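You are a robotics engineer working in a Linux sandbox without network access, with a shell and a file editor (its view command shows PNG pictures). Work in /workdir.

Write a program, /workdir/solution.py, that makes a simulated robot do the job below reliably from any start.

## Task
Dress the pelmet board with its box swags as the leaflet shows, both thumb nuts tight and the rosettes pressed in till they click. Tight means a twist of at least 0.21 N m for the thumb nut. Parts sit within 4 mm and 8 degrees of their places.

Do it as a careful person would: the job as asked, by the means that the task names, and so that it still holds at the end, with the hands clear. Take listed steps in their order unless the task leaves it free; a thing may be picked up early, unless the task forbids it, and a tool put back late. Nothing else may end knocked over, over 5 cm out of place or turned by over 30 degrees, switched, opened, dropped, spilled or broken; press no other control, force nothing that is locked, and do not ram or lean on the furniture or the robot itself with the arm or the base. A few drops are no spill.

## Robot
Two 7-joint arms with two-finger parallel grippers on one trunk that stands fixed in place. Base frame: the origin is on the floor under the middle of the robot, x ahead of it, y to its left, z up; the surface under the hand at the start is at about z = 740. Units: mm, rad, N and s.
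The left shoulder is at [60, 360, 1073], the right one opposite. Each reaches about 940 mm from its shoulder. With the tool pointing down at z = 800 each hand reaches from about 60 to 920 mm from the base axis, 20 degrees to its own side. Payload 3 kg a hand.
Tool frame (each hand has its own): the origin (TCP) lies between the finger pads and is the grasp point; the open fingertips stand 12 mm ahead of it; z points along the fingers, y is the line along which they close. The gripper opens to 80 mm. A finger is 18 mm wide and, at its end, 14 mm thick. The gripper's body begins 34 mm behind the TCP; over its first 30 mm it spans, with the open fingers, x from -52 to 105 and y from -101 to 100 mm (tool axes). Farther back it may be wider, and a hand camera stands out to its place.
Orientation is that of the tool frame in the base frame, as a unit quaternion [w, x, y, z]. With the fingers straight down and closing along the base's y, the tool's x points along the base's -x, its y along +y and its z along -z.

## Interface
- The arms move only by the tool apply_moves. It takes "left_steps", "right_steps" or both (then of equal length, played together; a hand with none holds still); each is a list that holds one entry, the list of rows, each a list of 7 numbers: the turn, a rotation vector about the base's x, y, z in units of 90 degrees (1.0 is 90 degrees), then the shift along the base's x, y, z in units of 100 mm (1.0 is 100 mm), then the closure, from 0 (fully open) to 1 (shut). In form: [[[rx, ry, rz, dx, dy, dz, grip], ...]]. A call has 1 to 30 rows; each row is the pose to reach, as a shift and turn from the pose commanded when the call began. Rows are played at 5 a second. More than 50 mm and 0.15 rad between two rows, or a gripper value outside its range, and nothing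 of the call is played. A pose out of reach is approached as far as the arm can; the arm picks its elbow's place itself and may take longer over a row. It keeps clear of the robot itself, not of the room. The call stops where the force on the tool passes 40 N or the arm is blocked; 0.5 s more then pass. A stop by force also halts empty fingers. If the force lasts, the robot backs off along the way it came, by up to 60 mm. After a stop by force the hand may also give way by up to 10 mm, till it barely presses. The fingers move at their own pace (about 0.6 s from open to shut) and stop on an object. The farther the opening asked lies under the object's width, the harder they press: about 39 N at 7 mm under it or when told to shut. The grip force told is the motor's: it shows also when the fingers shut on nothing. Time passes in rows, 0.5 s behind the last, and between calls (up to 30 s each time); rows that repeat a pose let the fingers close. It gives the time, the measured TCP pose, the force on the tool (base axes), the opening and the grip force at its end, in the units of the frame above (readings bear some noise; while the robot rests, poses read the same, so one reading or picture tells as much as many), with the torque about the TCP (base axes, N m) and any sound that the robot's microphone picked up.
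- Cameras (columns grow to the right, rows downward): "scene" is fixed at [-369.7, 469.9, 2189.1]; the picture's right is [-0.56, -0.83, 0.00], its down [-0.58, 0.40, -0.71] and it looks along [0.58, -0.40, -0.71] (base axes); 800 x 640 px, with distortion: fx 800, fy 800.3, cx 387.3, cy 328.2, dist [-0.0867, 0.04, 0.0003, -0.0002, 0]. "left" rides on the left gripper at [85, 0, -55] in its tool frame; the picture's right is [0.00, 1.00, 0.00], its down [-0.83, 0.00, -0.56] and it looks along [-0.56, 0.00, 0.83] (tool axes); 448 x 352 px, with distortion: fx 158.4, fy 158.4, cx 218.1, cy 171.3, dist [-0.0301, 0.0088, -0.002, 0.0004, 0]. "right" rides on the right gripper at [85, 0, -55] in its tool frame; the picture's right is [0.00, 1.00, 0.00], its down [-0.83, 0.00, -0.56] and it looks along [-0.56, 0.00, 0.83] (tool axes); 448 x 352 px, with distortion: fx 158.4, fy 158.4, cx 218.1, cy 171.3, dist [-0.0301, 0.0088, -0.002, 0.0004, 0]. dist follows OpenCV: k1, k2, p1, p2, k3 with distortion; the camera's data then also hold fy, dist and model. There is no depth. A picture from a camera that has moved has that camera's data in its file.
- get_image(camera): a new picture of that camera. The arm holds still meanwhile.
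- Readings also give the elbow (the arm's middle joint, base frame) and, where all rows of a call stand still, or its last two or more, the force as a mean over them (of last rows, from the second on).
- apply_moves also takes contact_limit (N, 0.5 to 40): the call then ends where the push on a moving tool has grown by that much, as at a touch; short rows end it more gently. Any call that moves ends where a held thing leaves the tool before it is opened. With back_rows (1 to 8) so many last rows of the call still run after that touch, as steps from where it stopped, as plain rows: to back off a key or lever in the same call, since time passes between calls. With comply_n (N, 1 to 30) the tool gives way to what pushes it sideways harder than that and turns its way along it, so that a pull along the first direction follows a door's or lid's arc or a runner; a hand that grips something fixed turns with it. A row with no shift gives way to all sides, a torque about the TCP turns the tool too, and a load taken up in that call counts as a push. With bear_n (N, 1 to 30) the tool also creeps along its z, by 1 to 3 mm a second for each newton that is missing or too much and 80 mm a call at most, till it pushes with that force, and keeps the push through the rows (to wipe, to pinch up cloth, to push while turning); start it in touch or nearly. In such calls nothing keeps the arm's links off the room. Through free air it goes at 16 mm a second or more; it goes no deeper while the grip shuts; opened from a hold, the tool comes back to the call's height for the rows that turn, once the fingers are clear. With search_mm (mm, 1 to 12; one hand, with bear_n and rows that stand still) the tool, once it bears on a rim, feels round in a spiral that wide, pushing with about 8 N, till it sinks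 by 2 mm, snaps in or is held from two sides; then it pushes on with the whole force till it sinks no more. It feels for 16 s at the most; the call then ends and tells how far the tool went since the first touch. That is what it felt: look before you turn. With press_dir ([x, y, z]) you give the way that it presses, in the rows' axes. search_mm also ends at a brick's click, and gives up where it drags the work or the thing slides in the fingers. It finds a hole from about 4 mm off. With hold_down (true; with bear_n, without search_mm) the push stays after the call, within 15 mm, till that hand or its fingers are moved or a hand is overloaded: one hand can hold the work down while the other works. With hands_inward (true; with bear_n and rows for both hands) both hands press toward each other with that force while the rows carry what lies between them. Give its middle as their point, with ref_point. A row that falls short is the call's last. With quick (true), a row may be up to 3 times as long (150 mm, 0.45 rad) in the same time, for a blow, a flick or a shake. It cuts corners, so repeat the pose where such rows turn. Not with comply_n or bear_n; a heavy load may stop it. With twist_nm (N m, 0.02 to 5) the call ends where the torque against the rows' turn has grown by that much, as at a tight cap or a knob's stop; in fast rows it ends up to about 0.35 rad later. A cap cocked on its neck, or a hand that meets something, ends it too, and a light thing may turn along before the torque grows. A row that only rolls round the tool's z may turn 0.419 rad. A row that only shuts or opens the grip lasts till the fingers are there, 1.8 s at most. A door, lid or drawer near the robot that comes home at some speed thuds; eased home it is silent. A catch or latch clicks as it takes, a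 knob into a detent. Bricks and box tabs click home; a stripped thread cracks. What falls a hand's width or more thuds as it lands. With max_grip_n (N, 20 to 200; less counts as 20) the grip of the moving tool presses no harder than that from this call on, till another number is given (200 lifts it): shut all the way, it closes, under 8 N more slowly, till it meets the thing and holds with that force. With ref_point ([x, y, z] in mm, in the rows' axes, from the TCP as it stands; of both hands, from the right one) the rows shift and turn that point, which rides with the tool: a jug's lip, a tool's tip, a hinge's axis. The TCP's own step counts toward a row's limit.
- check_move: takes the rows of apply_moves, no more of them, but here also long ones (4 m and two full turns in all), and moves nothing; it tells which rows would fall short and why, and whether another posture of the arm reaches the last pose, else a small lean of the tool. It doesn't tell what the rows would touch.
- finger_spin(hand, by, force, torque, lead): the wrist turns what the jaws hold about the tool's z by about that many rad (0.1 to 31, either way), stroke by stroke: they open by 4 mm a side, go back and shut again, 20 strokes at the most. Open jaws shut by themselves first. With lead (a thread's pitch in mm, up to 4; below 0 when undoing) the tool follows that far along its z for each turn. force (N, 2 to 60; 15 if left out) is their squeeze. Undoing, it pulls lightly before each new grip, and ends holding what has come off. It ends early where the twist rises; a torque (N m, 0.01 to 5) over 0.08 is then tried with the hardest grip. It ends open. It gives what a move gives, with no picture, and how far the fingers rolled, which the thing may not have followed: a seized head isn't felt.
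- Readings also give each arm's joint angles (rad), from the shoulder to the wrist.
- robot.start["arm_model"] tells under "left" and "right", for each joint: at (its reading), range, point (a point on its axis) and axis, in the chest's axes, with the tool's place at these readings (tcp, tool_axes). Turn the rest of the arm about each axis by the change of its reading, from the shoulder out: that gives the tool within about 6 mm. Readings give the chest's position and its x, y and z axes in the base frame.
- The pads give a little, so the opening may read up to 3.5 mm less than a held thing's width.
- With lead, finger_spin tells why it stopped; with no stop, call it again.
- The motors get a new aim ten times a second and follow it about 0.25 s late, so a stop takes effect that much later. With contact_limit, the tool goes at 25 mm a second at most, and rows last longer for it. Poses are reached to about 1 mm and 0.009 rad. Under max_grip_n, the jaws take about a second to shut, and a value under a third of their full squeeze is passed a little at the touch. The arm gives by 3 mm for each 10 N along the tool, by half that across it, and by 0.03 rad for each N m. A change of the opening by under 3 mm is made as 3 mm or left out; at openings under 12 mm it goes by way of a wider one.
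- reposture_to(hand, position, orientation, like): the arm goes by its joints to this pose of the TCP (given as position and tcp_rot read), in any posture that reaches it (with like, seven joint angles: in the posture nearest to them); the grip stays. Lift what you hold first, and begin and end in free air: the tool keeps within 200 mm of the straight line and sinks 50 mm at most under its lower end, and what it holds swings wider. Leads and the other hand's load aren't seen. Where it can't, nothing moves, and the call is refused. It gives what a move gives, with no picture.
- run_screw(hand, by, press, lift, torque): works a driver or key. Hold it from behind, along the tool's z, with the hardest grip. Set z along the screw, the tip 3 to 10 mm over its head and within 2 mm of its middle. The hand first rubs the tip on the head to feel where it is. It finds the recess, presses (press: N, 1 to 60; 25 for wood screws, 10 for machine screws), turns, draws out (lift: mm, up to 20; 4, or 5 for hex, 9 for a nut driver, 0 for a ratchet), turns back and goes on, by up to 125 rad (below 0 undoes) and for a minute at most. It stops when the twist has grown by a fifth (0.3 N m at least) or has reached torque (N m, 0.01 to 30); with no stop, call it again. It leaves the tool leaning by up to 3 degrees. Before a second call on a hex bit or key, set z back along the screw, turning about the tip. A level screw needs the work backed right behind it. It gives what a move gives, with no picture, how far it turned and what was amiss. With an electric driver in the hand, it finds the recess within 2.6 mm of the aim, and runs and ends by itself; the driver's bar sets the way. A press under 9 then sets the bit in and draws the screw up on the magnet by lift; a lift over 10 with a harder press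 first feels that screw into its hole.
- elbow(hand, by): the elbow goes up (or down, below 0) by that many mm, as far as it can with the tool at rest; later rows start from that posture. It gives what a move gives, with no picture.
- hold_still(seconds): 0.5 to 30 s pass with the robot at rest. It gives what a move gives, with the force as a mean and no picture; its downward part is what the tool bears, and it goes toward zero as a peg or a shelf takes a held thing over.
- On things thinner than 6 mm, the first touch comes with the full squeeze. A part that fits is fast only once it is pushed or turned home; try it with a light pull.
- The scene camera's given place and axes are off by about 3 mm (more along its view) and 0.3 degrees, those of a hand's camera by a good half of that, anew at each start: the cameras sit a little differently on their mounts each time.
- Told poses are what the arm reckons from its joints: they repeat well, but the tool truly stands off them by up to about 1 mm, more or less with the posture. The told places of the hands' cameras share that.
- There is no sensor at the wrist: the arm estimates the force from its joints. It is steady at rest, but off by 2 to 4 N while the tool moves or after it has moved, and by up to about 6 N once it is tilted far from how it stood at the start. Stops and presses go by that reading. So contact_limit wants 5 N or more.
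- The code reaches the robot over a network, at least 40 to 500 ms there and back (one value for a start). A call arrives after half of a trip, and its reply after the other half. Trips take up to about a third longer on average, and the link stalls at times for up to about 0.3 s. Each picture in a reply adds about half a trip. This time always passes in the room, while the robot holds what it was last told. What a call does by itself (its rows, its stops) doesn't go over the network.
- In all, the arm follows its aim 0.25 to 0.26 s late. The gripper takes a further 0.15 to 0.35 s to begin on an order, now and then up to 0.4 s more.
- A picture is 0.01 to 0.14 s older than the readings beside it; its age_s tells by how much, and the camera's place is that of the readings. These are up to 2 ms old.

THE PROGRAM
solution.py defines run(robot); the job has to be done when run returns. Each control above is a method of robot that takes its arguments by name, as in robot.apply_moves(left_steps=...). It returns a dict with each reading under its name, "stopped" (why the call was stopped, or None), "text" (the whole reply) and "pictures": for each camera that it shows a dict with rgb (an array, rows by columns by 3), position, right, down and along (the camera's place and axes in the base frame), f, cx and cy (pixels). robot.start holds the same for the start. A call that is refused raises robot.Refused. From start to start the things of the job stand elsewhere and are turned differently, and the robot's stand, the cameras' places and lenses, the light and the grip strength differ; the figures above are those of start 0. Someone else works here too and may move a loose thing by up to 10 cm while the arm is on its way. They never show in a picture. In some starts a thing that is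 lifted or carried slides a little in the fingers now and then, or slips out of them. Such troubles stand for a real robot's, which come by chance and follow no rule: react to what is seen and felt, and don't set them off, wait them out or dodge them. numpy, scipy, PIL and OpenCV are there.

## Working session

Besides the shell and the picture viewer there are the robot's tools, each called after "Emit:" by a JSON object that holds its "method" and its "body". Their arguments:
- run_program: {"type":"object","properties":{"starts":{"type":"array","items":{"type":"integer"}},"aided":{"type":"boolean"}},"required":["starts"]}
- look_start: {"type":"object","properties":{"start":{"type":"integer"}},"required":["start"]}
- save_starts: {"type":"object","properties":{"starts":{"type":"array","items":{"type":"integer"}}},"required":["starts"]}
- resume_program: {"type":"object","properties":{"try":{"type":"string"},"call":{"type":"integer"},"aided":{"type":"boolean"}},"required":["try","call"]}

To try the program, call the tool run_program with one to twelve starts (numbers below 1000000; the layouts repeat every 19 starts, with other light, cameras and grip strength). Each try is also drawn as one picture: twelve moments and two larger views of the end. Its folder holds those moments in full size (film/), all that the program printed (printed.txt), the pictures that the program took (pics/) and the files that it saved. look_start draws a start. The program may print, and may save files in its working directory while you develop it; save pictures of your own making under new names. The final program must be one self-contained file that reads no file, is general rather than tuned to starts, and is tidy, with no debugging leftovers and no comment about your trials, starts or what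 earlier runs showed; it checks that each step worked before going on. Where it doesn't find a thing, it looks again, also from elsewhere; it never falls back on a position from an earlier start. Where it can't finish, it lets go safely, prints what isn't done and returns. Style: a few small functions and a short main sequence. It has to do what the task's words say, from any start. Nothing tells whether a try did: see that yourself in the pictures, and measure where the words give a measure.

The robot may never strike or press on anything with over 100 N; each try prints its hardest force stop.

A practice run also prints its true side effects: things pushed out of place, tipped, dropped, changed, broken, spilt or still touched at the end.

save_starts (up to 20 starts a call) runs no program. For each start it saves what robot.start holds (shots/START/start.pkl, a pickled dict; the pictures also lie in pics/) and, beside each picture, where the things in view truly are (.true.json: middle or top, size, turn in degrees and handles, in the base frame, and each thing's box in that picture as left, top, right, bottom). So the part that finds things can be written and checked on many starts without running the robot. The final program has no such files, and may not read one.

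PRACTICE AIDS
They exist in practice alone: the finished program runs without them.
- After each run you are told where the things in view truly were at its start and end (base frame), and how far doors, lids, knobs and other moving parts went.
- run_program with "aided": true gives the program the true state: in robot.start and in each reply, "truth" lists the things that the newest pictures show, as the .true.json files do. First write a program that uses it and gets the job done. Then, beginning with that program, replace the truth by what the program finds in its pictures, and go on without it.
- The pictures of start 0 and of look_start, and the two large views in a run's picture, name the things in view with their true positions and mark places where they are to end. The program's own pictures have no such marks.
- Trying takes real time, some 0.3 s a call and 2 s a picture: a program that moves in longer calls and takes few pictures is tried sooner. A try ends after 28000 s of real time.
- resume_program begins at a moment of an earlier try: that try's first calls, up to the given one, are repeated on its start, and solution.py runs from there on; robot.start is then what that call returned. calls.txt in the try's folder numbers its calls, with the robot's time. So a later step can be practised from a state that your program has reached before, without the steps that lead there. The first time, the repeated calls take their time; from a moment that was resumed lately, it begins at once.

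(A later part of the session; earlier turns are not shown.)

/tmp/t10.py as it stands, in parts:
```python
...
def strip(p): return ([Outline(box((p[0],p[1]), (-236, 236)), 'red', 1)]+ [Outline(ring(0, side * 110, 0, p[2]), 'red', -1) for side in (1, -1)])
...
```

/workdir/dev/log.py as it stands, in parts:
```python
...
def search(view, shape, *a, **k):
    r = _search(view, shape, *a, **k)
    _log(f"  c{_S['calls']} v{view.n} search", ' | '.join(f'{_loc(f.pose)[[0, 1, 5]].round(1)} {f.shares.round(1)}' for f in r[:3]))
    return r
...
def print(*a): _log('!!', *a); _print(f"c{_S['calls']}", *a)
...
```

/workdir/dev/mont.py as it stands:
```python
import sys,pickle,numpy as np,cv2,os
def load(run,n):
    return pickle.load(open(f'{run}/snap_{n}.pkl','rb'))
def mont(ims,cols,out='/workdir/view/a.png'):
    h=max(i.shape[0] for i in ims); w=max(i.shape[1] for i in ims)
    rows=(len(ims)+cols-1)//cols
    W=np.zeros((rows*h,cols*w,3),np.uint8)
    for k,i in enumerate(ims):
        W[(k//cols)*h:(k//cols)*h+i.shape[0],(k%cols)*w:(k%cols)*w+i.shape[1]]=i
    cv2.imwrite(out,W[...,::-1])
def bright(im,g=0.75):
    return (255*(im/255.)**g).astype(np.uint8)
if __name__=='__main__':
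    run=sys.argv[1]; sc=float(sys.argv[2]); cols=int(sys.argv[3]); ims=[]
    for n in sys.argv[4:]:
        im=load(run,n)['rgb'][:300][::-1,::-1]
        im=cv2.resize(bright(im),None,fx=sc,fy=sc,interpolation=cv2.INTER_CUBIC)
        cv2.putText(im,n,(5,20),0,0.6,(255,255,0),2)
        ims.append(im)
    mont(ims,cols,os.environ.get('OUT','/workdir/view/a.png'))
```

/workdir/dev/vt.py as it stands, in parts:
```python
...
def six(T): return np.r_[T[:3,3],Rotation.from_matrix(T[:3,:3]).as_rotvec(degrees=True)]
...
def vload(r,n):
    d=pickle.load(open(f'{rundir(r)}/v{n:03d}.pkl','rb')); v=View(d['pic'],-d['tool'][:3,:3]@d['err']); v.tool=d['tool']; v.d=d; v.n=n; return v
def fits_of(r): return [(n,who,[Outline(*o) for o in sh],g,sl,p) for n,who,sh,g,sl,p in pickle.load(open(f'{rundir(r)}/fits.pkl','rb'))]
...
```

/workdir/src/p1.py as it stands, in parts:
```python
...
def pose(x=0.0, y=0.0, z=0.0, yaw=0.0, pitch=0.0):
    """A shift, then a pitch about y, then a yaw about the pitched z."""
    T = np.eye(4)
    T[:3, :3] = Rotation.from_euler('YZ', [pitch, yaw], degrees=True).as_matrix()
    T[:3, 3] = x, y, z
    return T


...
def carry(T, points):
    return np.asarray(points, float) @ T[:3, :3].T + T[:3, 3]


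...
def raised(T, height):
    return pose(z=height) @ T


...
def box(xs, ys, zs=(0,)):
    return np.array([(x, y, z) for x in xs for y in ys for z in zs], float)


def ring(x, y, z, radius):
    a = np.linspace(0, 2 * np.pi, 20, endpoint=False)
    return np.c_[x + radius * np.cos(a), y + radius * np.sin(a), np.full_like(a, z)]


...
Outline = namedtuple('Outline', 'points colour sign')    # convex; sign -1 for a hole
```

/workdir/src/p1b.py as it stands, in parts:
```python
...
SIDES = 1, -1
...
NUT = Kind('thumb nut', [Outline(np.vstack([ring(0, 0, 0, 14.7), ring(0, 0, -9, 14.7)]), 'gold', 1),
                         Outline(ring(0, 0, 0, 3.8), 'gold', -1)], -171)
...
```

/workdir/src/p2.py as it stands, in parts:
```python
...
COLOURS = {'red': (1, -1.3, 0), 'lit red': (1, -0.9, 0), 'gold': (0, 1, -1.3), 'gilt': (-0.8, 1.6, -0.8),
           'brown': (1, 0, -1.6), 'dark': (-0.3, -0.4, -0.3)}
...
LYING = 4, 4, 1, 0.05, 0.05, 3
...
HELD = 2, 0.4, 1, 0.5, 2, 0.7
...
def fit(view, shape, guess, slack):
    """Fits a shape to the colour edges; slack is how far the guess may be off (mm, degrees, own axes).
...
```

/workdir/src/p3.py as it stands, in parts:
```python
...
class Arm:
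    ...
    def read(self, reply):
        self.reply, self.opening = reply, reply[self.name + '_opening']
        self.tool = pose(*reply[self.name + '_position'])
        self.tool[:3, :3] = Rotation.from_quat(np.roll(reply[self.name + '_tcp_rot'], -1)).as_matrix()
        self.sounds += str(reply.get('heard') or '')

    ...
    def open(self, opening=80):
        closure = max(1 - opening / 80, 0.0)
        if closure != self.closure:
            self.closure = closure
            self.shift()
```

View /workdir/view/a.png

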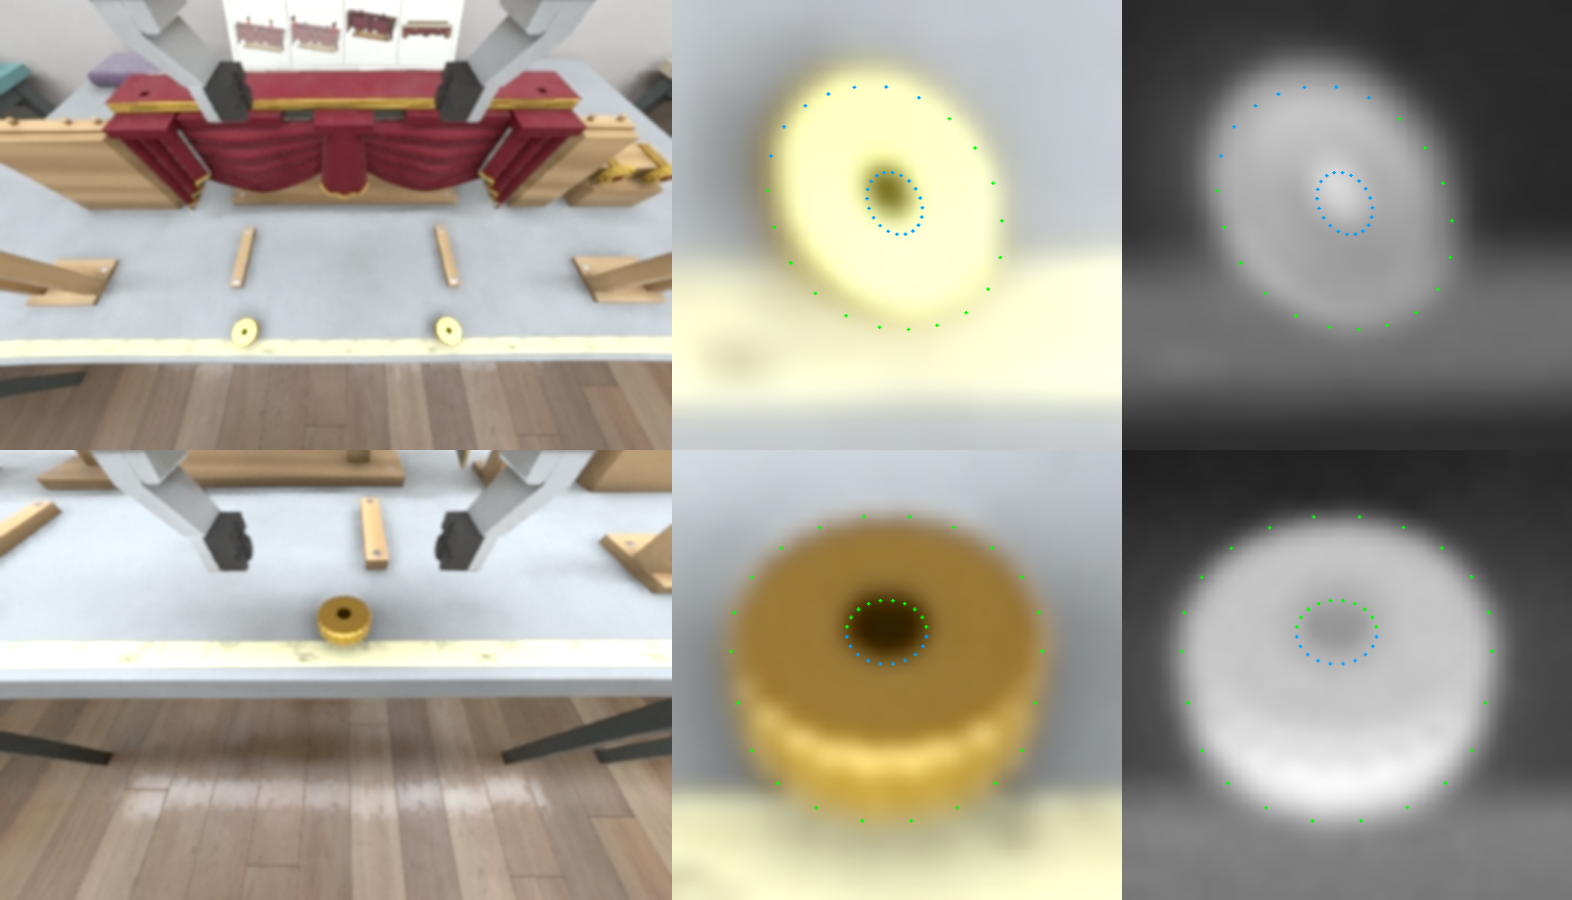

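```bash
cd /workdir
cat > dev/bias.py <<'EOF'
import sys; sys.path.insert(0,'/workdir/dev')
from vt import *
RUNS=sorted(glob.glob('/workdir/runs/036_*'))+sorted(glob.glob('/workdir/runs/04[0-9]_*'))*0
def cases(kindname):
    out=[]
    for d in RUNS:
        r=d.split('/')[-1]; F=fits_of(r); H=pickle.load(open(d+'/held.pkl','rb')); last=None; hv={h[0]:h for h in H}
        for n,who,sh,g,sl,p in F:
            if who=='home_in': last=(n,g,p)
            if who=='measure' and last and n in hv:
                if hv[n][1]==kindname: out.append((r,hv[n][2],vload(r,last[0]),last[1],last[2],vload(r,n),hv[n][3],hv[n][4]))
                last=None
    return out
def evaluate(C,shape,heldshape=None):
    R={}
    for r,hand,v0,g,p,v1,held,op in C:
        f0=fit(v0,shape,p,LYING); tool=p@inv(held); h=held.copy(); h[::2,3]=(inv(tool)@f0.pose)[::2,3]
        s=heldshape(op) if heldshape else shape
        f1=fit(v1,[o._replace(points=carry(h,o.points)) for o in s],v1.tool,HELD); m=six(inv(v1.tool)@f1.pose)
        R.setdefault(hand,[]).append(np.r_[(inv(v0.d['board'])@f0.pose)[2,3],m[[0,2,4]],f0.shares.mean(),f1.shares.mean()])
    return ' | '.join(f'{k} {np.median(v,0)} sd {np.std(v,0)[:4]}' for k,v in R.items())
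def plate(length,depth,pitch,th,r=4.3,back=11.2):
    return [Outline(box((back-depth,back),(-length/2,length/2),(0,-th)),'red',1)]+[Outline(ring(0,s*pitch/2,0,r),'lit red',-1) for s in SIDES]
if __name__=='__main__':
  for name,dims in (('swag',(104.4,34,64)),('tail',(64.4,50,36)),('bell',(58,48.4,36))):
    C=cases(name); print(name,len(C))
    for dl,dd,th in ((0,0,10.7),(0,0,11.5),(0,0,12),(-0.4,0,12),(0,0.4,11.5),(0.4,0.4,11.5)):
        print('  ',dl,dd,th,evaluate(C,plate(dims[0]+dl,dims[1]+dd,dims[2],th,back=11.2+dd/2)))
EOF
python3 dev/bias.py
```

```text
swag 12
   0 0 10.7 left [-43.86  -0.04  -0.46  -0.21   0.96   0.92] sd [0.73 0.36 0.58 1.32] | right [-44.15   0.46  -0.27  -0.22   0.97   0.84] sd [0.41 0.54 0.55 0.61]
   0 0 11.5 left [-44.06  -0.29  -0.47  -0.12   0.96   0.9 ] sd [0.74 0.43 0.56 1.32] | right [-44.38   0.1   -0.29  -0.1    0.95   0.81] sd [0.42 0.59 0.65 0.64]
   0 0 12 left [-44.19  -0.52  -0.42  -0.12   0.93   0.85] sd [0.74 0.45 0.56 1.33] | right [-44.51  -0.17  -0.2   -0.03   0.91   0.76] sd [0.43 0.6  0.56 0.65]
   -0.4 0 12 left [-44.06  -0.47  -0.39  -0.14   0.95   0.87] sd [0.73 0.44 0.57 1.32] | right [-44.39  -0.09  -0.22  -0.06   0.94   0.78] sd [0.42 0.59 0.62 0.63]
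   0 0.4 11.5 left [-44.36  -0.52  -0.3   -0.34   0.95   0.89] sd [0.74 0.41 0.54 1.34] | right [-44.65  -0.08  -0.11  -0.34   0.94   0.83] sd [0.37 0.53 0.63 0.65]
   0.4 0.4 11.5 left [-44.5   -0.55  -0.34  -0.32   0.93   0.89] sd [0.73 0.42 0.52 1.34] | right [-44.78  -0.15  -0.16  -0.31   0.91   0.81] sd [0.37 0.54 0.64 0.66]
tail 12
   0 0 10.7 left [-7.54  0.57 -0.98  0.09  1.    0.88] sd [0.62 0.52 0.18 0.1 ] | right [-7.69  0.77 -0.83  0.23  1.    0.88] sd [0.38 0.31 0.48 0.44]
   0 0 11.5 left [-7.74  0.27 -0.94  0.22  1.    0.88] sd [0.6  0.52 0.19 0.08] | right [-7.9   0.41 -0.75  0.35  1.    0.88] sd [0.38 0.29 0.53 0.5 ]
   0 0 12 left [-7.85  0.1  -0.87  0.31  1.    0.84] sd [0.59 0.5  0.2  0.1 ] | right [-8.    0.17 -0.72  0.48  1.    0.84] sd [0.37 0.32 0.46 0.43]
   -0.4 0 12 left [-7.68  0.13 -0.82  0.18  1.    0.87] sd [0.61 0.51 0.2  0.08] | right [-7.83  0.26 -0.63  0.33  1.    0.88] sd [0.37 0.28 0.52 0.5 ]
   0 0.4 11.5 left [-8.08  0.2  -0.97  0.    1.    0.88] sd [0.62 0.54 0.21 0.1 ] | right [-8.16  0.38 -0.77  0.11  1.    0.88] sd [0.37 0.3  0.53 0.47]
   0.4 0.4 11.5 left [-8.29  0.19 -1.09  0.13  1.    0.86] sd [0.61 0.55 0.23 0.1 ] | right [-8.38  0.34 -0.85  0.22  1.    0.87] sd [0.37 0.33 0.49 0.44]
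bell 6
   0 0 10.7 left [-8.03  0.22 -0.56  0.46  0.92  0.86] sd [0.45 0.97 1.58 2.57]
   0 0 11.5 left [-8.02 -0.11 -0.65  0.91  0.92  0.84] sd [0.45 1.06 1.71 2.33]
   0 0 12 left [-8.02 -0.29 -0.67  0.96  0.92  0.78] sd [0.45 0.44 1.3  0.24]
   -0.4 0 12 left [-7.73 -0.25 -0.76  1.15  0.92  0.8 ] sd [0.44 0.48 1.39 0.27]
   0 0.4 11.5 left [-8.11 -0.42 -0.68  1.09  0.91  0.78] sd [0.46 0.38 1.21 0.33]
   0.4 0.4 11.5 left [-8.48 -0.47 -0.55  0.81  0.91  0.76] sd [0.45 0.38 1.14 0.27]
```

```bash
cd /workdir && for s in 3 4 5 6 7 8; do echo start $s; python3 - <<EOF
import re
L=open('runs/036_start$s/log.txt').read().split('\n'); step=''
for i,l in enumerate(L):
    if l.startswith('=='): step=l
    if ' measure ' in l and 'ros' not in step:
        v=[float(x) for x in re.search(r'moved \[(.*?)\]',l).group(1).split()]
        if max(abs(v[0]),abs(v[2]))>1.5 or abs(v[4])>1.5: print(step,l, L[i-1].strip() if 'TRUTH' in L[i-1] else '')
EOF
done; sed -n '/c73 /,/c92 /p' runs/036_start7/log.txt | cut -c1-150
```

```text
start 3
== hang ['swag', -114] call 83   c104 v24 measure at  moved [-0.65  0.01  0.95  0.04  1.95 -0.2 ] [0.96 1.   1.  ] TRUTH sample swag [ 727. -267.  872.  -90.    2.] tool [ 731.54 -290.04  946.03]
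== lay_strip [] call 186   c220 v46 measure at  moved [-1.85 -0.15  0.39  0.13  0.37  0.13] [0.94 0.   0.45 0.   0.  ] TRUTH cover strip [ 752. -151.  943.  -90.    0.] tool [ 751.76 -212.57  952.  ]
start 4
== hang ['bell', 0] call 112   c130 v28 measure at  moved [-1.96  0.07  3.42  0.02  7.11 -0.04] [0.84 0.85 0.8 ] TRUTH fabric bell [ 686. -150.  897.  -90.    6.] tool [ 686.97 -148.52  967.58]
== hang ['tail', -202] call 172   c189 v38 measure at  moved [ 1.37 -0.13 -1.55  0.18  0.58  0.06] [0.69 1.   1.  ] TRUTH pleated tail [ 682. -352.  877.  -90.    0.] tool [ 681.99 -351.36  965.81]
== lay_strip [] call 198   c218 v44 measure at  moved [-0.02 -0.08  0.47  0.03  4.52  0.14] [0.97 0.   0.8  0.   0.  ] TRUTH cover strip [ 731. -150.  978.  -90.    4.] tool [ 731.72 -208.91  992.48]
start 5
start 6
== hang ['tail', 202] call 134   c151 v34 measure at  moved [ 1.67  0.13 -1.24 -0.16  0.25  0.18] [0.68 1.   1.  ] TRUTH pleated tail [681.  52. 878. -90.   0.] tool [681.21  50.82 967.16]
start 7
== hang ['swag', 114] call 67   c82 v18 measure at  moved [ 0.08 -0.03  0.58 -0.05  3.24  0.16] [0.86 0.9  1.  ] TRUTH sample swag [685. -34. 893. -90.   3.] tool [689.7  -13.38 966.19]
== hang ['tail', -202] call 174   c191 v38 measure at  moved [ 0.41  0.27 -1.71  0.21  0.77 -0.26] [0.62 1.   1.  ] TRUTH pleated tail [ 682. -353.  877.  -90.    1.] tool [ 682.43 -353.36  965.41]
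== lay_strip [] call 202   c238 v46 measure at  moved [-2.   -0.15  0.39  0.13  0.17  0.03] [0.97 0.   0.45 0.   0.  ] TRUTH cover strip [ 752. -151.  943.  -90.    0.] tool [ 752.35 -213.11  951.  ]
start 8
== lay_strip [] call 210   c237 v49 measure at  moved [-1.76 -0.17  0.29  0.11  0.29  0.03] [0.94 0.   0.8  0.   0.  ] TRUTH cover strip [ 751. -150.  943.  -90.    0.] tool [ 750.74 -212.44  950.05]
  c73 v17 home_in at [-140.11  386.17  -43.63   -0.01   -0.     -0.21] moved [ 0.22  0.46  0.77 -0.01 -0.   -0.15] [0.9 1.  1. ]
  c74 t125 l open/apply_ [-145.43  409.46    5.96    0.04    0.04  -89.9 ] F [-0.5, 0.5, -0.5] o 50.2   
  c76 t130 l open/apply_ [-145.93  410.    -38.74    0.04    0.04  -90.38] F [-1.5, -0.3, -0.1] o 33.4   
      TRUTH sample swag [685. -34. 893. -90.   3.] tool [689.7  -13.38 966.19]
  c82 v18 measure at  moved [ 0.08 -0.03  0.58 -0.05  3.24  0.16] [0.86 0.9  1.  ]
  c82 v18 locate at [ 0.53  1.19 -0.01  0.    0.   -0.  ] moved [ 0.53  1.19 -0.01  0.    0.   -0.  ] [0. 1.]
  c86 t146 l sink/apply_ [ -5.41 138.59  25.52  -2.89  -2.5  -89.95] F [-5.4, 0.4, 1.4] o 33.4  row 10 (left hand): touch 
  c87 t149 l bear/apply_ [ -6.71 139.8   17.42  -2.    -3.27 -89.87] F [-0.7, 0.3, 1.9] o 33.4  row 9 (left hand): it sank and bears again, or is held
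      TRUTH sample swag [727. -36. 870. -90.   1.] tool [730.6  -11.44 941.61]
  c88 v19 measure at  moved [-0.36  0.2   0.39 -0.01 -0.28  0.19] [0.9 1.  1. ]
  c88 v19 firm at  moved [-0.    0.07 -0.   -0.01 -0.    0.06] [0.87 1.   1.  ]
  c89 t151 l open/apply_ [ -6.81 139.3   17.42  -1.87  -3.39 -89.87] F [-0.2, 0.4, 1.2] o 43.7   
  c91 v20 check_placed at [ -1.03 114.69  11.41  -0.16  -0.03  -0.22] moved [-1.57 -0.5   0.42 -0.16 -0.03 -0.21] [0.95 1.   1.  ]
== hang ['swag', -114] call 91
  c95 v21 search [-142.3 -384.8    0.1] [0.8 1.  1. ] | [-139.9 -320.7   -4.5] [0.3 0.  1. ] | [-136.  -251.5    0.3] [0.6 0.  0.4]
  c98 v22 home_in at [-140.98 -384.19  -44.16    0.     -0.     -0.11] moved [ 1.35  0.57  0.15  0.   -0.   -0.17] [0.9 1.  1. ]
  c99 t169 r open/apply_ [-148.07 -408.74    5.83    0.04    0.21   90.1 ] F [1.6, 1.2, 0.0] o 50.2   
  c101 t173 r open/apply_ [-146.77 -408.    -39.27    0.17    0.09   90.1 ] F [-1.0, 2.7, 1.3] o 33.4   
      TRUTH sample swag [ 685. -265.  896.  -90.    0.] tool [ 689.98 -289.56  965.7 ]
  c107 v23 measure at  moved [-0.27  0.21 -0.59  0.04 -0.08  0.24] [0.68 1.   1.  ]
  c107 v23 firm at  moved [-0.01  0.05 -0.02  0.   -0.01 -0.07] [0.56 0.55 0.6 ]
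  c107 v23 locate at [-0.3   0.29  0.31 -0.    0.   -0.  ] moved [-0.3   0.29  0.31 -0.    0.   -0.  ] [0.12 1.  ]
  c120 t200 r sink/apply_ [  -6.49 -136.8    21.37    0.04    0.09   89.86] F [-4.6, -0.8, 0.7] o 33.4  row 11 (right hand): touch 
  c121 t206 r bear/apply_ [  -7.59 -137.7    16.17   -0.72    0.34   88.97] F [1.9, 1.1, 0.2] o 33.4  row 9 (right hand): it sank and bears again, or 
      TRUTH sample swag [ 726. -265.  870.  -91.    0.] tool [ 730.75 -289.63  939.84]
  c122 v24 measure at  moved [-0.49  0.08 -0.13  0.02 -0.92 -0.49] [0.92 1.   0.7 ]
  c122 v24 firm at  moved [-0.01  0.02 -0.01  0.01 -0.   -0.46] [0.8  0.15 0.55]
  c123 t207 r open/apply_ [  -7.69 -137.6    16.17   -0.72    0.34   88.97] F [1.3, 0.9, 0.2] o 43.7   
  c125 v25 check_placed at [  -1.01 -114.2    10.82   -0.01   -0.     -0.52] moved [-0.71 -0.49 -0.49 -0.01 -0.   -0.52] [0.93 1.   1.  ]
== hang ['bell', 0] call 125
  c128 t216 l open/apply_ [-337.02  711.53  259.23    0.17   -0.11   -0.29] F [0.4, 0.8, -0.5] o 79.4   
  c130 v26 search [ 10.6 410.6   0. ] [0.8 1.  1. ] | [ 10.3 310.   -0.3] [0.5 1.  1. ] | [-120.4  283.5    0.7] [0.5 0.  0.1]
  c134 v27 home_in at [  9.5  411.99  -8.12  -0.    -0.    -0.22] moved [-1.11  1.37  0.24 -0.   -0.   -0.24] [0.77 1.   1.  ]
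  c135 t231 l open/apply_ [  0.57 410.27  42.86 -39.05   0.3  175.64] F [-0.2, 0.2, 0.8] o 73.7   
  c137 t236 l open/apply_ [  0.77 412.61  -1.64 -39.39  -0.06 175.57] F [-0.6, 0.7, -0.1] o 57.0   
      TRUTH fabric bell [ 680. -152.  905.  -90.    0.] tool [ 686.54 -151.09  968.27]
  c143 v28 measure at  moved [ 0.57  0.07 -0.66  0.07 -0.11 -0.18] [0.96 0.8  0.85]
  c143 v28 firm at  moved [-0.    0.02 -0.02  0.01 -0.01 -0.12] [0.89 0.55 0.55]
  c143 v28 locate at [ 0.12  1.79  0.65  0.    0.   -0.  ] moved [ 0.12  1.79  0.65  0.    0.   -0.  ] [1. 1.]
  c146 t254 l sink/apply_ [ -8.75   1.31  16.7  -39.03  -0.24 175.53] F [-0.6, 0.6, 3.0] o 57.0   
      TRUTH fabric bell [ 722. -151.  878.  -90.    0.] tool [ 728.99 -150.1   940.88]
  c147 v29 measure at  moved [ 1.1   0.04 -0.75 -0.03  0.38 -0.04] [0.82 0.75 0.75]
  c147 v29 firm at  moved [-0.    0.01 -0.02 -0.01 -0.01 -0.06] [0.66 0.7  0.65]
  c148 t256 l open/apply_ [ -8.85   1.41  15.7  -39.03  -0.06 175.53] F [0.0, 0.7, 1.8] o 67.3   
  c150 v30 check_placed at [ 0.2   1.37 11.42 -0.04  0.08 -0.29] moved [ 0.08 -0.42 -0.23 -0.04  0.08 -0.29] [0.57 1.   1.  ]
== hang ['tail', 202] call 150
  c151 t260 l open/apply_ [ -8.95   1.47  60.7  -39.03  -0.24 175.53] F [-0.8, 1.2, -0.8] o 80.2   
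  c155 v31 search [ 10.4 309.9  -0.1] [0.8 1.  1. ] | [-119.   280.4    0.6] [0.5 0.  0. ] | [-139.4  280.3    0.6] [0.4 0.  0. ]
  c158 v32 home_in at [  9.88 311.45  -7.27  -0.     0.    -0.24] moved [-0.56  1.53  0.98 -0.   -0.   -0.18] [0.98 1.   1.  ]
  c159 t275 l open/apply_ [ -3.44 310.48  41.97   0.29  -0.21 -89.98] F [-0.1, -0.4, -0.2] o 66.1   
  c161 t280 l open/apply_ [ -3.63 311.52  -2.53  -0.21   0.17 -90.46] F [0.0, -1.3, 0.4] o 49.0   
      TRUTH pleated tail [681.  50. 877. -90.   0.] tool [681.46  50.48 966.08]
  c167 v33 measure at  moved [ 0.66  0.33 -1.29 -0.41  0.09 -0.1 ] [0.68 1.   1.  ]
  c167 v33 firm at  moved [-0.01 -0.01 -0.02 -0.01 -0.    0.02] [0.44 0.4  0.25]
  c167 v33 locate at [ 0.34  1.58  0.45  0.    0.   -0.01] moved [ 0.34  1.58  0.45  0.    0.   -0.01] [1. 1.]
  c170 t296 l sink/apply_ [-13.45 203.41  16.48   0.17  -0.21 -90.14] F [-2.1, 0.4, 3.9] o 49.0   
      TRUTH pleated tail [725.  52. 851. -90.   1.] tool [723.86  51.83 940.41]
  c171 v34 measure at  moved [ 0.7  -0.02 -1.18 -0.12 -0.   -0.07] [0.7  0.95 1.  ]
  c171 v34 firm at  moved [-0.01  0.14 -0.02 -0.08 -0.    0.25] [0.66 0.65 0.45]
  c172 t299 l open/apply_ [-13.45 203.41  16.38   0.17  -0.21 -90.06] F [-0.4, -0.4, -0.1] o 59.3   
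  c174 v35 check_placed at [  0.43 203.61  11.66   0.    -0.12  -0.1 ] moved [ 0.07  0.04  0.2  -0.   -0.12 -0.09] [0.93 1.   1.  ]
== hang ['tail', -202] call 174
  c177 t308 r open/apply_ [-338.07 -408.57  258.93   -0.06   -0.11    0.06] F [1.4, -0.5, -0.4] o 79.4   
  c179 v36 search [   7.4 -309.4    0. ] [0.8 1.  1. ] | [-138.9 -261.5   -0.3] [0.6 0.  0. ] | [-118.3 -261.2    0.4] [0.5 0.  0. ]
  c182 v37 home_in at [   9.29 -309.77   -7.64    0.     -0.      0.05] moved [ 1.84 -0.35  0.7   0.   -0.    0.03] [1. 1. 1.]
  c183 t318 r open/apply_ [  -6.27 -310.12   41.62    0.17   -0.04   90.35] F [0.7, 0.2, 0.3] o 65.7   
  c185 t322 r open/apply_ [  -4.77 -309.58   -2.98   -0.09    0.21   89.78] F [1.3, -0.6, 1.0] o 49.0   
      TRUTH pleated tail [ 682. -353.  877.  -90.    1.] tool [ 682.43 -353.36  965.41]
  c191 v38 measure at  moved [ 0.41  0.27 -1.71  0.21  0.77 -0.26] [0.62 1.   1.  ]
  c191 v38 firm at  moved [-0.01 -0.09 -0.01  0.03 -0.   -0.13] [0.19 0.15 0.15]
  c191 v38 locate at [-0.35  0.46  0.31 -0.    0.   -0.  ] moved [-0.35  0.46  0.31 -0.    0.   -0.  ] [0.88 1.  ]
  c198 t343 r sink/apply_ [ -14.46 -201.29   16.12   -0.21   -0.29   89.78] F [-1.9, -0.2, 7.4] o 49.0   
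      TRUTH pleated tail [ 724. -352.  851.  -90.    1.] tool [ 724.04 -353.41  939.79]
  c199 v39 measure at  moved [-0.62  0.14 -0.52  0.19 -0.01 -0.13] [0.78 1.   0.6 ]
  c199 v39 firm at  moved [-0.01 -0.01 -0.01  0.    0.   -0.03] [0.6  0.15 0.2 ]
  c200 t345 r open/apply_ [ -14.56 -201.19   16.12   -0.09   -0.17   89.78] F [0.0, 0.3, 0.4] o 59.3   
  c202 v40 check_placed at [  -0.06 -201.45   11.8     0.04   -0.11   -0.02] moved [ 0.29  0.09  0.48  0.04 -0.11 -0.02] [0.87 1.   1.  ]
== lay_strip [] call 202
  c203 t349 r open/apply_ [ -14.76 -200.93   57.72   -0.09   -0.17   89.78] F [1.4, 0.4, -1.9] o 80.2   
  c207 v41 search [-128.8   15.1    0.7] [1.  0.8 1.  0.1 0.4] | [-128.3  -23.2    0.7] [0.8 0.1 0.  0.  0.1] | [-129.3   52.8    0.8] [0.8 0.  0.  0.
  c210 v42 search [-195.3 -109.5    0. ] [0.9 0.8] | [-197.6  137.8    0. ] [1.  0.4] | [  34.4 -247.1   -0. ] [0.6 0.1]
  c213 v43 home_in at [-127.1    15.47 -163.11   -0.01    0.      0.68] moved [ 1.69  0.35  1.27 -0.01  0.   -0.07] [1. 0. 1. 0. 0.]
  c214 t366 r open/apply_ [-153.4   -45.32 -121.14   -0.22   -0.17   90.75] F [0.8, 0.9, -0.7] o 68.0   
  c216 t371 r open/apply_ [-139.3   -44.5  -159.94    0.3    -0.17   90.91] F [-0.5, 0.5, 1.6] o 51.7   
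      TRUTH cover strip [ 731. -149.  983.  -90.    0.] tool [ 731.9  -211.09  991.61]
  c222 v44 measure at  moved [-1.21  0.09 -0.21 -0.02  0.68 -0.11] [0.97 0.   0.85 0.   0.  ]
  c235 t396 r sink/apply_ [ 14.08 -61.34  44.74   0.55  -0.42  89.78] F [0.8, 0.2, -0.3] o 51.7   
      TRUTH cover strip [ 752. -151.  961.  -90.    0.] tool [ 752.26 -213.23  968.57]
  c236 v45 measure at  moved [-0.17  0.07 -0.15  0.01 -0.07 -0.05] [1.  0.  0.9 0.  0. ]
  c236 v45 firm at  moved [-0.    0.03 -0.   -0.    0.   -0.02] [1.   0.   0.85 0.   0.  ]
  c237 t402 r sink/apply_ [ 13.98 -61.23  27.24   0.42  -0.29  89.86] F [0.5, 2.0, 1.6] o 51.7  row 23 (right hand): touch 
      TRUTH cover strip [ 752. -151.  943.  -90.    0.] tool [ 752.35 -213.11  951.  ]
  c238 v46 measure at  moved [-2.   -0.15  0.39  0.13  0.17  0.03] [0.97 0.   0.45 0.   0.  ]
  c238 v46 firm at  moved [ 0.   -0.1   0.01  0.02 -0.   -0.06] [0.97 0.   0.5  0.   0.  ]
  c239 t404 r open/apply_ [ 13.98 -61.23  27.24   0.42  -0.29  89.86] F [0.2, 1.6, 1.1] o 61.6   
  c241 v47 check_placed at [27.65  0.77 23.76  0.21 -0.09  0.06] moved [ 0.35  0.77  1.46  0.21 -0.09  0.06] [0.86 0.9  0.45 0.   0.  ]
== fit_nut [-1] call 241
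  c242 t408 r open/apply_ [ 13.88 -61.37  71.94   0.42  -0.29  89.86] F [1.1, 0.6, -3.4] o 79.4   
  c246 v48 search [-197.6  138.3    0. ] [1.  0.6] | [-196.3 -110.2   -0. ] [1.  0.5] | [ 29.8 240.7   0. ] [0.4 0.5]
  c249 v49 home_in at [-195.46  139.72 -170.68   -0.      0.     -0.04] moved [ 2.13  1.46  0.21 -0.    0.   -0.04] [0.95 1.  ]
  c251 t421 r open/apply_ [-195.41  140.32 -122.68    0.05    0.34    0.06] F [-0.1, -1.2, 0.0] o 45.6   
  c253 t425 r open/apply_ [-194.91  139.46 -168.78    0.05   -0.11    0.06] F [0.0, 1.1, 1.7] o 27.7   
      TRUTH thumb nut [ 765. -261.  991.  -67.    0.] tool [ 765.14 -261.76  998.65]
  c259 v51 measure at  moved [-1.06  0.17 -0.6  -0.01  0.41  0.01] [0.92 1.  ]
  c259 v51 firm at  moved [-0.    0.05 -0.   -0.01 -0.    0.01] [0.42 0.2 ]
  c259 v51 see_strip at [26.58 -0.38 23.64 -0.02  0.    0.13] moved [-0.72 -0.38  1.34 -0.02  0.    0.13] [1.  0.  0.5 0.  0.8]
  c263 t442 r sink/apply_ [  27.63 -110.76   53.3    -0.29    0.34    0.06] F [1.1, -0.1, 0.5] o 27.4  row 12 (right hand): touch 
  c264 t447 r bear/apply_ [  26.03 -109.06   47.4    -0.29    0.46    0.06] F [1.6, 0.0, 1.8] o 27.4  row 9 (right hand): it sank and bears again, or 
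  c265 t511 r fit_nut/finger [  26.13 -109.56   44.5     0.42    0.93  -90.22] F [0.5, 0.7, 0.0] o 42.6   17.279
  c267 t576 r fit_nut/finger [  26.34 -108.75   40.1    -0.09    0.83 -100.45] F [-0.2, 0.4, -1.5] o 42.6   15.882
  c269 t614 r fit_nut/finger [  25.63 -109.55   39.3     0.17   -0.36   30.9 ] F [1.9, -0.3, -0.4] o 42.9  the twist at the wrist rose to the torque a
      TRUTH thumb nut [ 764. -260.  956.  -76.    0.] tool [ 762.77 -261.38 1008.74]
  c271 v52 check_placed at [  26.35 -109.57   38.12   -0.01    0.06    0.14] moved [-0.49  0.79 -0.56  0.01  0.05  0.  ] [0.73 0.65]
== fit_nut [1] call 271
  c272 t617 r open/apply_ [  25.13 -109.59   84.6     0.17   -0.36   30.9 ] F [0.2, 0.5, -1.7] o 80.2   
  c276 v53 search [-195.9 -110.4   -0. ] [1.  0.6] | [  16.3 -260.     0. ] [0.5 0.6] | [ -8.  258.7   0. ] [0.4 0.6]
  c279 v54 home_in at [-194.89 -108.97 -170.83    0.      0.      0.  ] moved [1.01 1.43 0.08 0.   0.   0.  ] [1. 1.]
  c281 t629 r open/apply_ [-194.57 -108.88 -122.5     0.05    0.11   -0.4 ] F [-0.9, -0.3, -1.8] o 44.8   
  c283 t634 r open/apply_ [-194.97 -108.84 -168.9    -0.06    0.23    0.17] F [1.0, -0.8, 0.3] o 28.5   
      TRUTH thumb nut [765. -42. 991. -78.   0.] tool [764.83 -42.66 998.39]
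  c289 v56 measure at  moved [-0.28  0.15 -0.47 -0.02  0.58 -0.  ] [0.85 0.95]
  c289 v56 firm at  moved [-0.01  0.04 -0.01 -0.   -0.    0.  ] [0.77 0.4 ]
  c289 v56 see_strip at [27.95 -0.06 23.17 -0.01 -0.    0.16] moved [ 0.65 -0.06  0.87 -0.01 -0.    0.16] [0.99 0.46 0.   0.6  0.  ]
  c295 t652 r sink/apply_ [ 26.46 110.84  47.59   0.05   0.11   0.29] F [0.1, 2.4, 1.4] o 28.1  row 11 (right hand): touch 
  c296 t717 r fit_nut/finger [ 26.56 110.44  45.19  -0.7   -0.34 -79.92] F [-0.4, 1.2, -1.1] o 44.5   17.104
  c298 t782 r fit_nut/finger [ 26.46 111.15  42.     0.67  -0.71 -80.15] F [0.5, -0.4, -1.5] o 42.6   15.708
  c300 t821 r fit_nut/finger [ 26.46 110.75  40.19  -0.06   0.57  19.39] F [0.4, 1.2, -1.2] o 42.9  the twist at the wrist rose to the torque asked fo
      TRUTH thumb nut [764. -40. 956. -88.   0.] tool [ 764.06  -40.94 1008.77]
  c302 v57 check_placed at [ 27.49 110.16  37.04   0.01   0.02   0.17] moved [-0.15  0.21 -1.11  0.02  0.02  0.01] [0.86 0.5 ]
== fit_rosette [1] call 302
  c303 t825 r open/apply_ [ 26.66 110.71  85.19  -0.06   0.57  19.39] F [0.0, 0.3, -2.4] o 80.2   
  c306 v58 search [  46.1 -476.4    0.1] [0.9 0.9 1. ] | [  45.6 -404.     0.5] [0.9 0.7 1. ] | [  67.9 -404.3    0.3] [0.4 0.3 0.3]
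  c309 v59 home_in at [  46.56 -475.1  -102.09   -0.      0.     -0.02] moved [ 0.48  1.32  0.3  -0.    0.   -0.09] [0.81 0.65 0.95]
  c310 t836 r open/apply_ [  46.66 -476.6   -43.23   -0.3    -6.07   -0.29] F [0.6, 0.7, -1.1] o 30.0   
  c312 t841 r sink/apply_ [  47.26 -474.66  -91.23    0.16   -6.07    0.17] F [-0.4, -0.3, 0.4] o 30.0  row 9 (right hand): touch 
  c313 t843 r open/apply_ [  47.26 -474.76  -91.23    0.16   -6.07    0.17] F [-0.3, -0.3, 0.6] o 7.6   
      TRUTH gold rosette [706.  21. 982. -90.   1.] tool [ 730.6    20.64 1000.35]
  c319 v60 measure at  moved [ 0.19  0.03 -0.08  0.    0.11  0.13] [0.05 0.26 0.5 ]
  c319 v60 measure at  moved [ 0.73 -0.04 -0.66  0.01  1.78  0.01] [0.73 0.59 0.91]
  c319 v60 firm at  moved [-0.   -0.   -0.    0.    0.    0.06] [0.7  0.42 0.82]
  c319 v60 see_strip at [28.64  0.1  22.74 -0.01 -0.    0.21] moved [ 1.34  0.1   0.44 -0.01 -0.    0.21] [0.88 0.56 0.   0.6  0.  ]
  c322 t862 r sink/apply_ [  3.45 202.27  38.28  -0.07  -5.73   0.28] F [-1.5, -1.7, 4.7] o 12.5 snap  
  c323 t864 r open/apply_ [  3.45 202.27  38.38   0.05  -5.62   0.28] F [-0.1, -0.1, -0.6] o 22.8   
      TRUTH gold rosette [716.  50. 943. -89.   0.] tool [ 741.2    50.83 1002.63]
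  c325 v61 check_placed at [  2.54 201.72  28.1   -0.03   0.14   0.48] moved [-0.55 -0.49  1.38 -0.02  0.15  0.27] [0.75 0.64 0.91]
== fit_rosette [-1] call 325
  c326 t868 r open/apply_ [  3.75 202.34  78.78  -0.3   -5.84   0.17] F [-0.9, 0.5, -3.7] o 80.2   
  c329 v62 search [  45.7 -404.5   -0.1] [0.9 0.8 1. ] | [  24.8 -404.1  -18.9] [0.4 0.1 0.2] | [  70.1 -404.5    0.5] [0.4 0.3 0. ]
  c332 v63 home_in at [  46.34 -403.32 -102.12    0.      0.      0.12] moved [ 0.67  1.21  0.26 -0.    0.    0.19] [0.83 0.46 1.  ]
  c333 t879 r open/apply_ [  47.53 -404.7   -42.57   -0.18   -0.23   -0.17] F [0.8, 0.3, -1.6] o 29.6   
  c335 t884 r sink/apply_ [  47.73 -403.16  -92.07    0.17    0.23    0.29] F [0.5, 0.7, 0.3] o 29.6  row 8 (right hand): touch 
  c336 t886 r open/apply_ [  47.73 -403.16  -92.07    0.17    0.23    0.29] F [0.4, 0.5, 0.3] o 7.6   
      TRUTH gold rosette [ 707. -324.  982.  -90.    1.] tool [ 732.01 -323.83  999.87]
  c342 v64 measure at  moved [-0.65  0.03 -0.13 -0.01 -0.82  0.09] [0.04 0.15 0.55]
  c342 v64 measure at  moved [-0.23  0.06 -0.45 -0.03  1.03  0.02] [0.72 0.46 0.95]
  c342 v64 firm at  moved [-0.    0.01 -0.   -0.    0.   -0.01] [0.61 0.43 0.64]
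  c342 v64 see_strip at [26.78 -0.14 22.81 -0.01 -0.    0.14] moved [-0.52 -0.14  0.51 -0.01 -0.    0.14] [0.86 0.   0.29 0.   0.6 ]
  c346 t903 r sink/apply_ [   2.94 -202.33   38.01    0.05   -0.34    0.28] F [-2.4, 0.0, 7.2] o 12.5   
  c347 t906 r bear/apply_ [   3.14 -201.93   36.91    0.05   -0.23    0.28] F [-7.1, 1.2, 12.4] o 12.5 snap  
  c348 t908 r open/apply_ [   3.14 -201.93   37.01    0.05   -0.23    0.28] F [-0.1, 0.3, 0.2] o 22.8   
!! the right hand cannot reach; 3 more tries
  c350 t911 r open/apply_ [   3.44 -202.46   74.81    0.05   -0.23    0.28] F [0.0, 0.9, -2.3] o 80.2   
      TRUTH gold rosette [ 715. -353.  943.  -90.    0.] tool [ 677.83 -551.28 1074.1 ]
  c353 v65 search [-151.7 -457.4    0.7] [0.  0.6 0.3] | [-152.1 -278.7    0.2] [0.  0.5 0.2] | [-151.5 -307.3    1. ] [0.  0.5 0.1]
  c355 t919 l open/apply_ [-336.32  711.32  259.13   -0.18    0.      0.06] F [-1.2, 0.6, -1.5] o 80.2   
  c357 v66 search [-149.3  361.5   -0.2] [0.  0.4 0.3] | [-149.2  458.3   -1.3] [0.  0.4 0.3] | [-148.6  338.    -0.1] [0.  0.5 0.1]
  c360 v67 search [-161. -397.    0.] [0.  0.5 0.3] | [-165.1 -295.7   -0.2] [0.  0.  0.5] | [-165.  -323.7    0. ] [0.  0.  0.5]
  c363 v68 search [-162.3  440.     0.5] [0.  0.  0.5] | [-158.9  272.1   -0.6] [0.  0.5 0. ] | [-158.8  321.    -0.3] [0.  0.5 0. ]
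  c366 v69 search [-146.6 -328.7   -2.6] [0.  0.7 0. ] | [-145.5 -482.2    0.1] [0.  0.7 0. ] | [-146.3 -434.8   -0.6] [0.  0.5 0. ]
  c369 v70 search [-144.3  483.5   -0.5] [0.  0.7 0. ] | [-144.1  436.2    0.1] [0.  0.6 0. ] | [-144.4  338.2    1. ] [0.  0.5 0. ]
!! no rosette is to be seen; 2 more tries
  c372 v71 search [-151.2 -460.1    0.8] [0.  0.7 0.1] | [-151.5 -254.2   -0.3] [0.  0.5 0.1] | [-151.  -425.6    0. ] [0.  0.5 0. ]
  c375 v72 search [-147.1  458.1   -1.1] [0.  0.5 0. ] | [-148.   338.5   -0.7] [0.  0.4 0. ] | [-148.2  382.5   -0.1] [0.  0.4 0. ]
  c378 v73 search [-165.2 -443.3    1. ] [0.  0.1 0.5] | [-165.  -325.3   -0.4] [0.  0.  0.5] | [-161.9 -348.6    0.1] [0.  0.5 0. ]
  c381 v74 search [-158.6  440.1   -0. ] [0.  0.5 0. ] | [-162.8  354.4   -0.1] [0.  0.  0.5] | [-159.1  308.9    0. ] [0.  0.5 0. ]
  c384 v75 search [-146.8 -435.2   -1. ] [0.  0.6 0. ] | [-146.  -408.2   -1.1] [0.1 0.5 0. ] | [-146.  -482.    -0.4] [0.  0.6 0. ]
  c387 v76 search [-143.9  483.4   -0.1] [0.  0.6 0. ] | [-144.9  416.     0.3] [0.  0.5 0. ] | [-144.5  440.    -0.2] [0.  0.5 0. ]
!! no rosette is to be seen; 1 more tries
  c390 v77 search [-151.1 -458.5    1.2] [0.  0.6 0. ] | [-151.2 -428.2   -0.6] [0.  0.5 0. ] | [-150.6 -340.7   -1.3] [0.  0.5 0. ]
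  c393 v78 search [-148.4  459.4   -1.2] [0.  0.6 0. ] | [-148.3  340.4    0.2] [0.  0.5 0. ] | [-148.5  411.1    0.7] [0.  0.5 0. ]
  c396 v79 search [-165.1 -294.     0.2] [0.1 0.  0.5] | [-165.  -443.1    0.5] [0.  0.  0.5] | [-161.8 -350.3   -0.2] [0.  0.4 0. ]
  c399 v80 search [-158.   302.3    0.6] [0.  0.5 0.4] | [-165.7  443.4   -1.2] [0.  0.5 0. ] | [-165.8  350.2   -0.1] [0.  0.5 0. ]
  c402 v81 search [-146.1 -482.7   -0.2] [0.  0.8 0. ] | [-146.4 -413.6   -0.4] [0.  0.6 0. ] | [-146.7 -435.3   -0.2] [0.  0.5 0. ]
  c405 v82 search [-144.2  483.4    0.1] [0.  0.7 0. ] | [-144.9  339.5    1.3] [0.  0.5 0. ] | [-144.9  381.8    0. ] [0.  0.5 0. ]
!! no rosette is to be seen; 0 more tries
!! Gave up: no rosette is to be seen. Not done: the right rosette
```

```bash
cd /workdir
cat > /tmp/t1.py <<'EOF'
import sys; sys.path.insert(0,'/workdir/dev')
from vt import *
import re
R={}
for d in sorted(glob.glob('runs/036_*')+glob.glob('runs/033_*')):
    r=d.split('/')[-1]
    for n,who,sh,g,sl,p in fits_of(r):
        if len(sh)==2 and sh[0].colour=='gold' and who!='firm':
            v=vload(r,n)
            for k in (1.3,0.9,0.6,0.3):
                COLOURS['t']=(0,1,-k); f=fit(v,[sh[0],sh[1]._replace(colour='t')],g,sl)
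                R.setdefault((who,k),[]).append(np.r_[f.shares,six(inv(p)@f.pose)[:3]])
    for n in [int(x) for x in re.findall(r' v(\d+) search[^|]*\[[^ ]+ +[^ ]+\] \|',open(d+'/log.txt').read())]:
        v=vload(r,n); B=v.d['board']
        nuts=[t['centre'] for t in v.d['truth'] if t['name']=='thumb nut' and t['centre'][2]<750]
        for k in (1.3,0.9,0.6,0.3):
            COLOURS['t']=(0,1,-k); s=[NUT.shape[0],NUT.shape[1]._replace(colour='t')]
            for f in search(v,s,raised(B,NUT.rest),(-260,-25),(-300,300),[0]):
                ok=any(norm(f.pose[:2,3]-c[:2])<6 for c in nuts)
                R.setdefault(('search '+str(ok),k),[]).append(np.r_[f.shares,f.shares.mean(),0,0])
for k in sorted(R): 
    a=np.array(R[k]); print(k,len(a),'min',a.min(0)[:3],'p10',np.percentile(a,10,axis=0)[:2],'med',np.median(a,0),'max',a.max(0)[:3])
EOF
python3 /tmp/t1.py
```

```text
('check_placed', 0.3) 16 min [ 0.59  0.55 -0.46] p10 [0.66 0.55] med [ 0.73  0.68  0.12 -0.04  0.76] max [1.   0.85 0.29]
('check_placed', 0.6) 16 min [ 0.68  0.6  -0.52] p10 [0.7  0.68] med [ 0.77  0.75 -0.1  -0.04  0.25] max [1.   1.   0.22]
('check_placed', 0.9) 16 min [ 0.73  0.95 -0.33] p10 [0.73 1.  ] med [ 0.82  1.   -0.07 -0.14  0.36] max [0.95 1.   0.25]
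('check_placed', 1.3) 16 min [ 0.59  0.5  -0.  ] p10 [0.68 0.53] med [0.75 0.7  0.   0.   0.  ] max [0.86 0.9  0.  ]
('home_in', 0.3) 35 min [ 0.18  0.25 -0.16] p10 [1. 1.] med [ 1.    1.   -0.08 -0.    0.1 ] max [1.   1.   2.09]
('home_in', 0.6) 35 min [ 0.09  0.1  -0.14] p10 [1. 1.] med [ 1.    1.   -0.05 -0.    0.1 ] max [1.   1.   1.27]
('home_in', 0.9) 35 min [ 0.05  0.05 -0.1 ] p10 [1. 1.] med [ 1.    1.   -0.02 -0.01  0.08] max [1.   1.   0.51]
('home_in', 1.3) 35 min [ 0.09  0.05 -0.  ] p10 [0.97 0.52] med [1. 1. 0. 0. 0.] max [1. 1. 0.]
('measure', 0.3) 16 min [ 0.81  0.55 -0.14] p10 [0.83 0.68] med [0.92 0.93 0.04 0.02 0.07] max [1.   1.   0.42]
('measure', 0.6) 16 min [ 0.81  0.55 -0.13] p10 [0.81 0.7 ] med [0.92 0.95 0.05 0.01 0.03] max [1.   1.   0.38]
('measure', 0.9) 16 min [ 0.77  0.75 -0.02] p10 [0.81 0.78] med [0.88 0.97 0.05 0.01 0.02] max [1.   1.   0.29]
('measure', 1.3) 16 min [ 0.81  0.6  -0.  ] p10 [0.83 0.65] med [0.92 1.   0.   0.   0.  ] max [1. 1. 0.]
('search False', 0.3) 176 min [0.   0.   0.05] p10 [0.05 0.  ] med [0.18 0.3  0.24 0.   0.  ] max [0.59 0.85 0.53]
('search False', 0.6) 175 min [0.   0.   0.11] p10 [0.05 0.  ] med [0.18 0.3  0.23 0.   0.  ] max [0.59 0.75 0.45]
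('search False', 0.9) 162 min [0.   0.   0.11] p10 [0.05 0.01] med [0.14 0.35 0.24 0.   0.  ] max [0.59 0.6  0.47]
('search False', 1.3) 181 min [0.   0.   0.11] p10 [0.09 0.05] med [0.23 0.35 0.25 0.   0.  ] max [0.59 0.65 0.52]
('search True', 0.3) 120 min [0.59 1.   0.8 ] p10 [0.95 1.  ] med [1. 1. 1. 0. 0.] max [1. 1. 1.]
('search True', 0.6) 120 min [0.59 0.9  0.75] p10 [0.95 1.  ] med [1. 1. 1. 0. 0.] max [1. 1. 1.]
('search True', 0.9) 120 min [0.59 0.7  0.65] p10 [0.95 1.  ] med [1. 1. 1. 0. 0.] max [1. 1. 1.]
('search True', 1.3) 119 min [0.59 0.   0.34] p10 [0.73 0.19] med [1.   0.7  0.85 0.   0.  ] max [1. 1. 1.]
```

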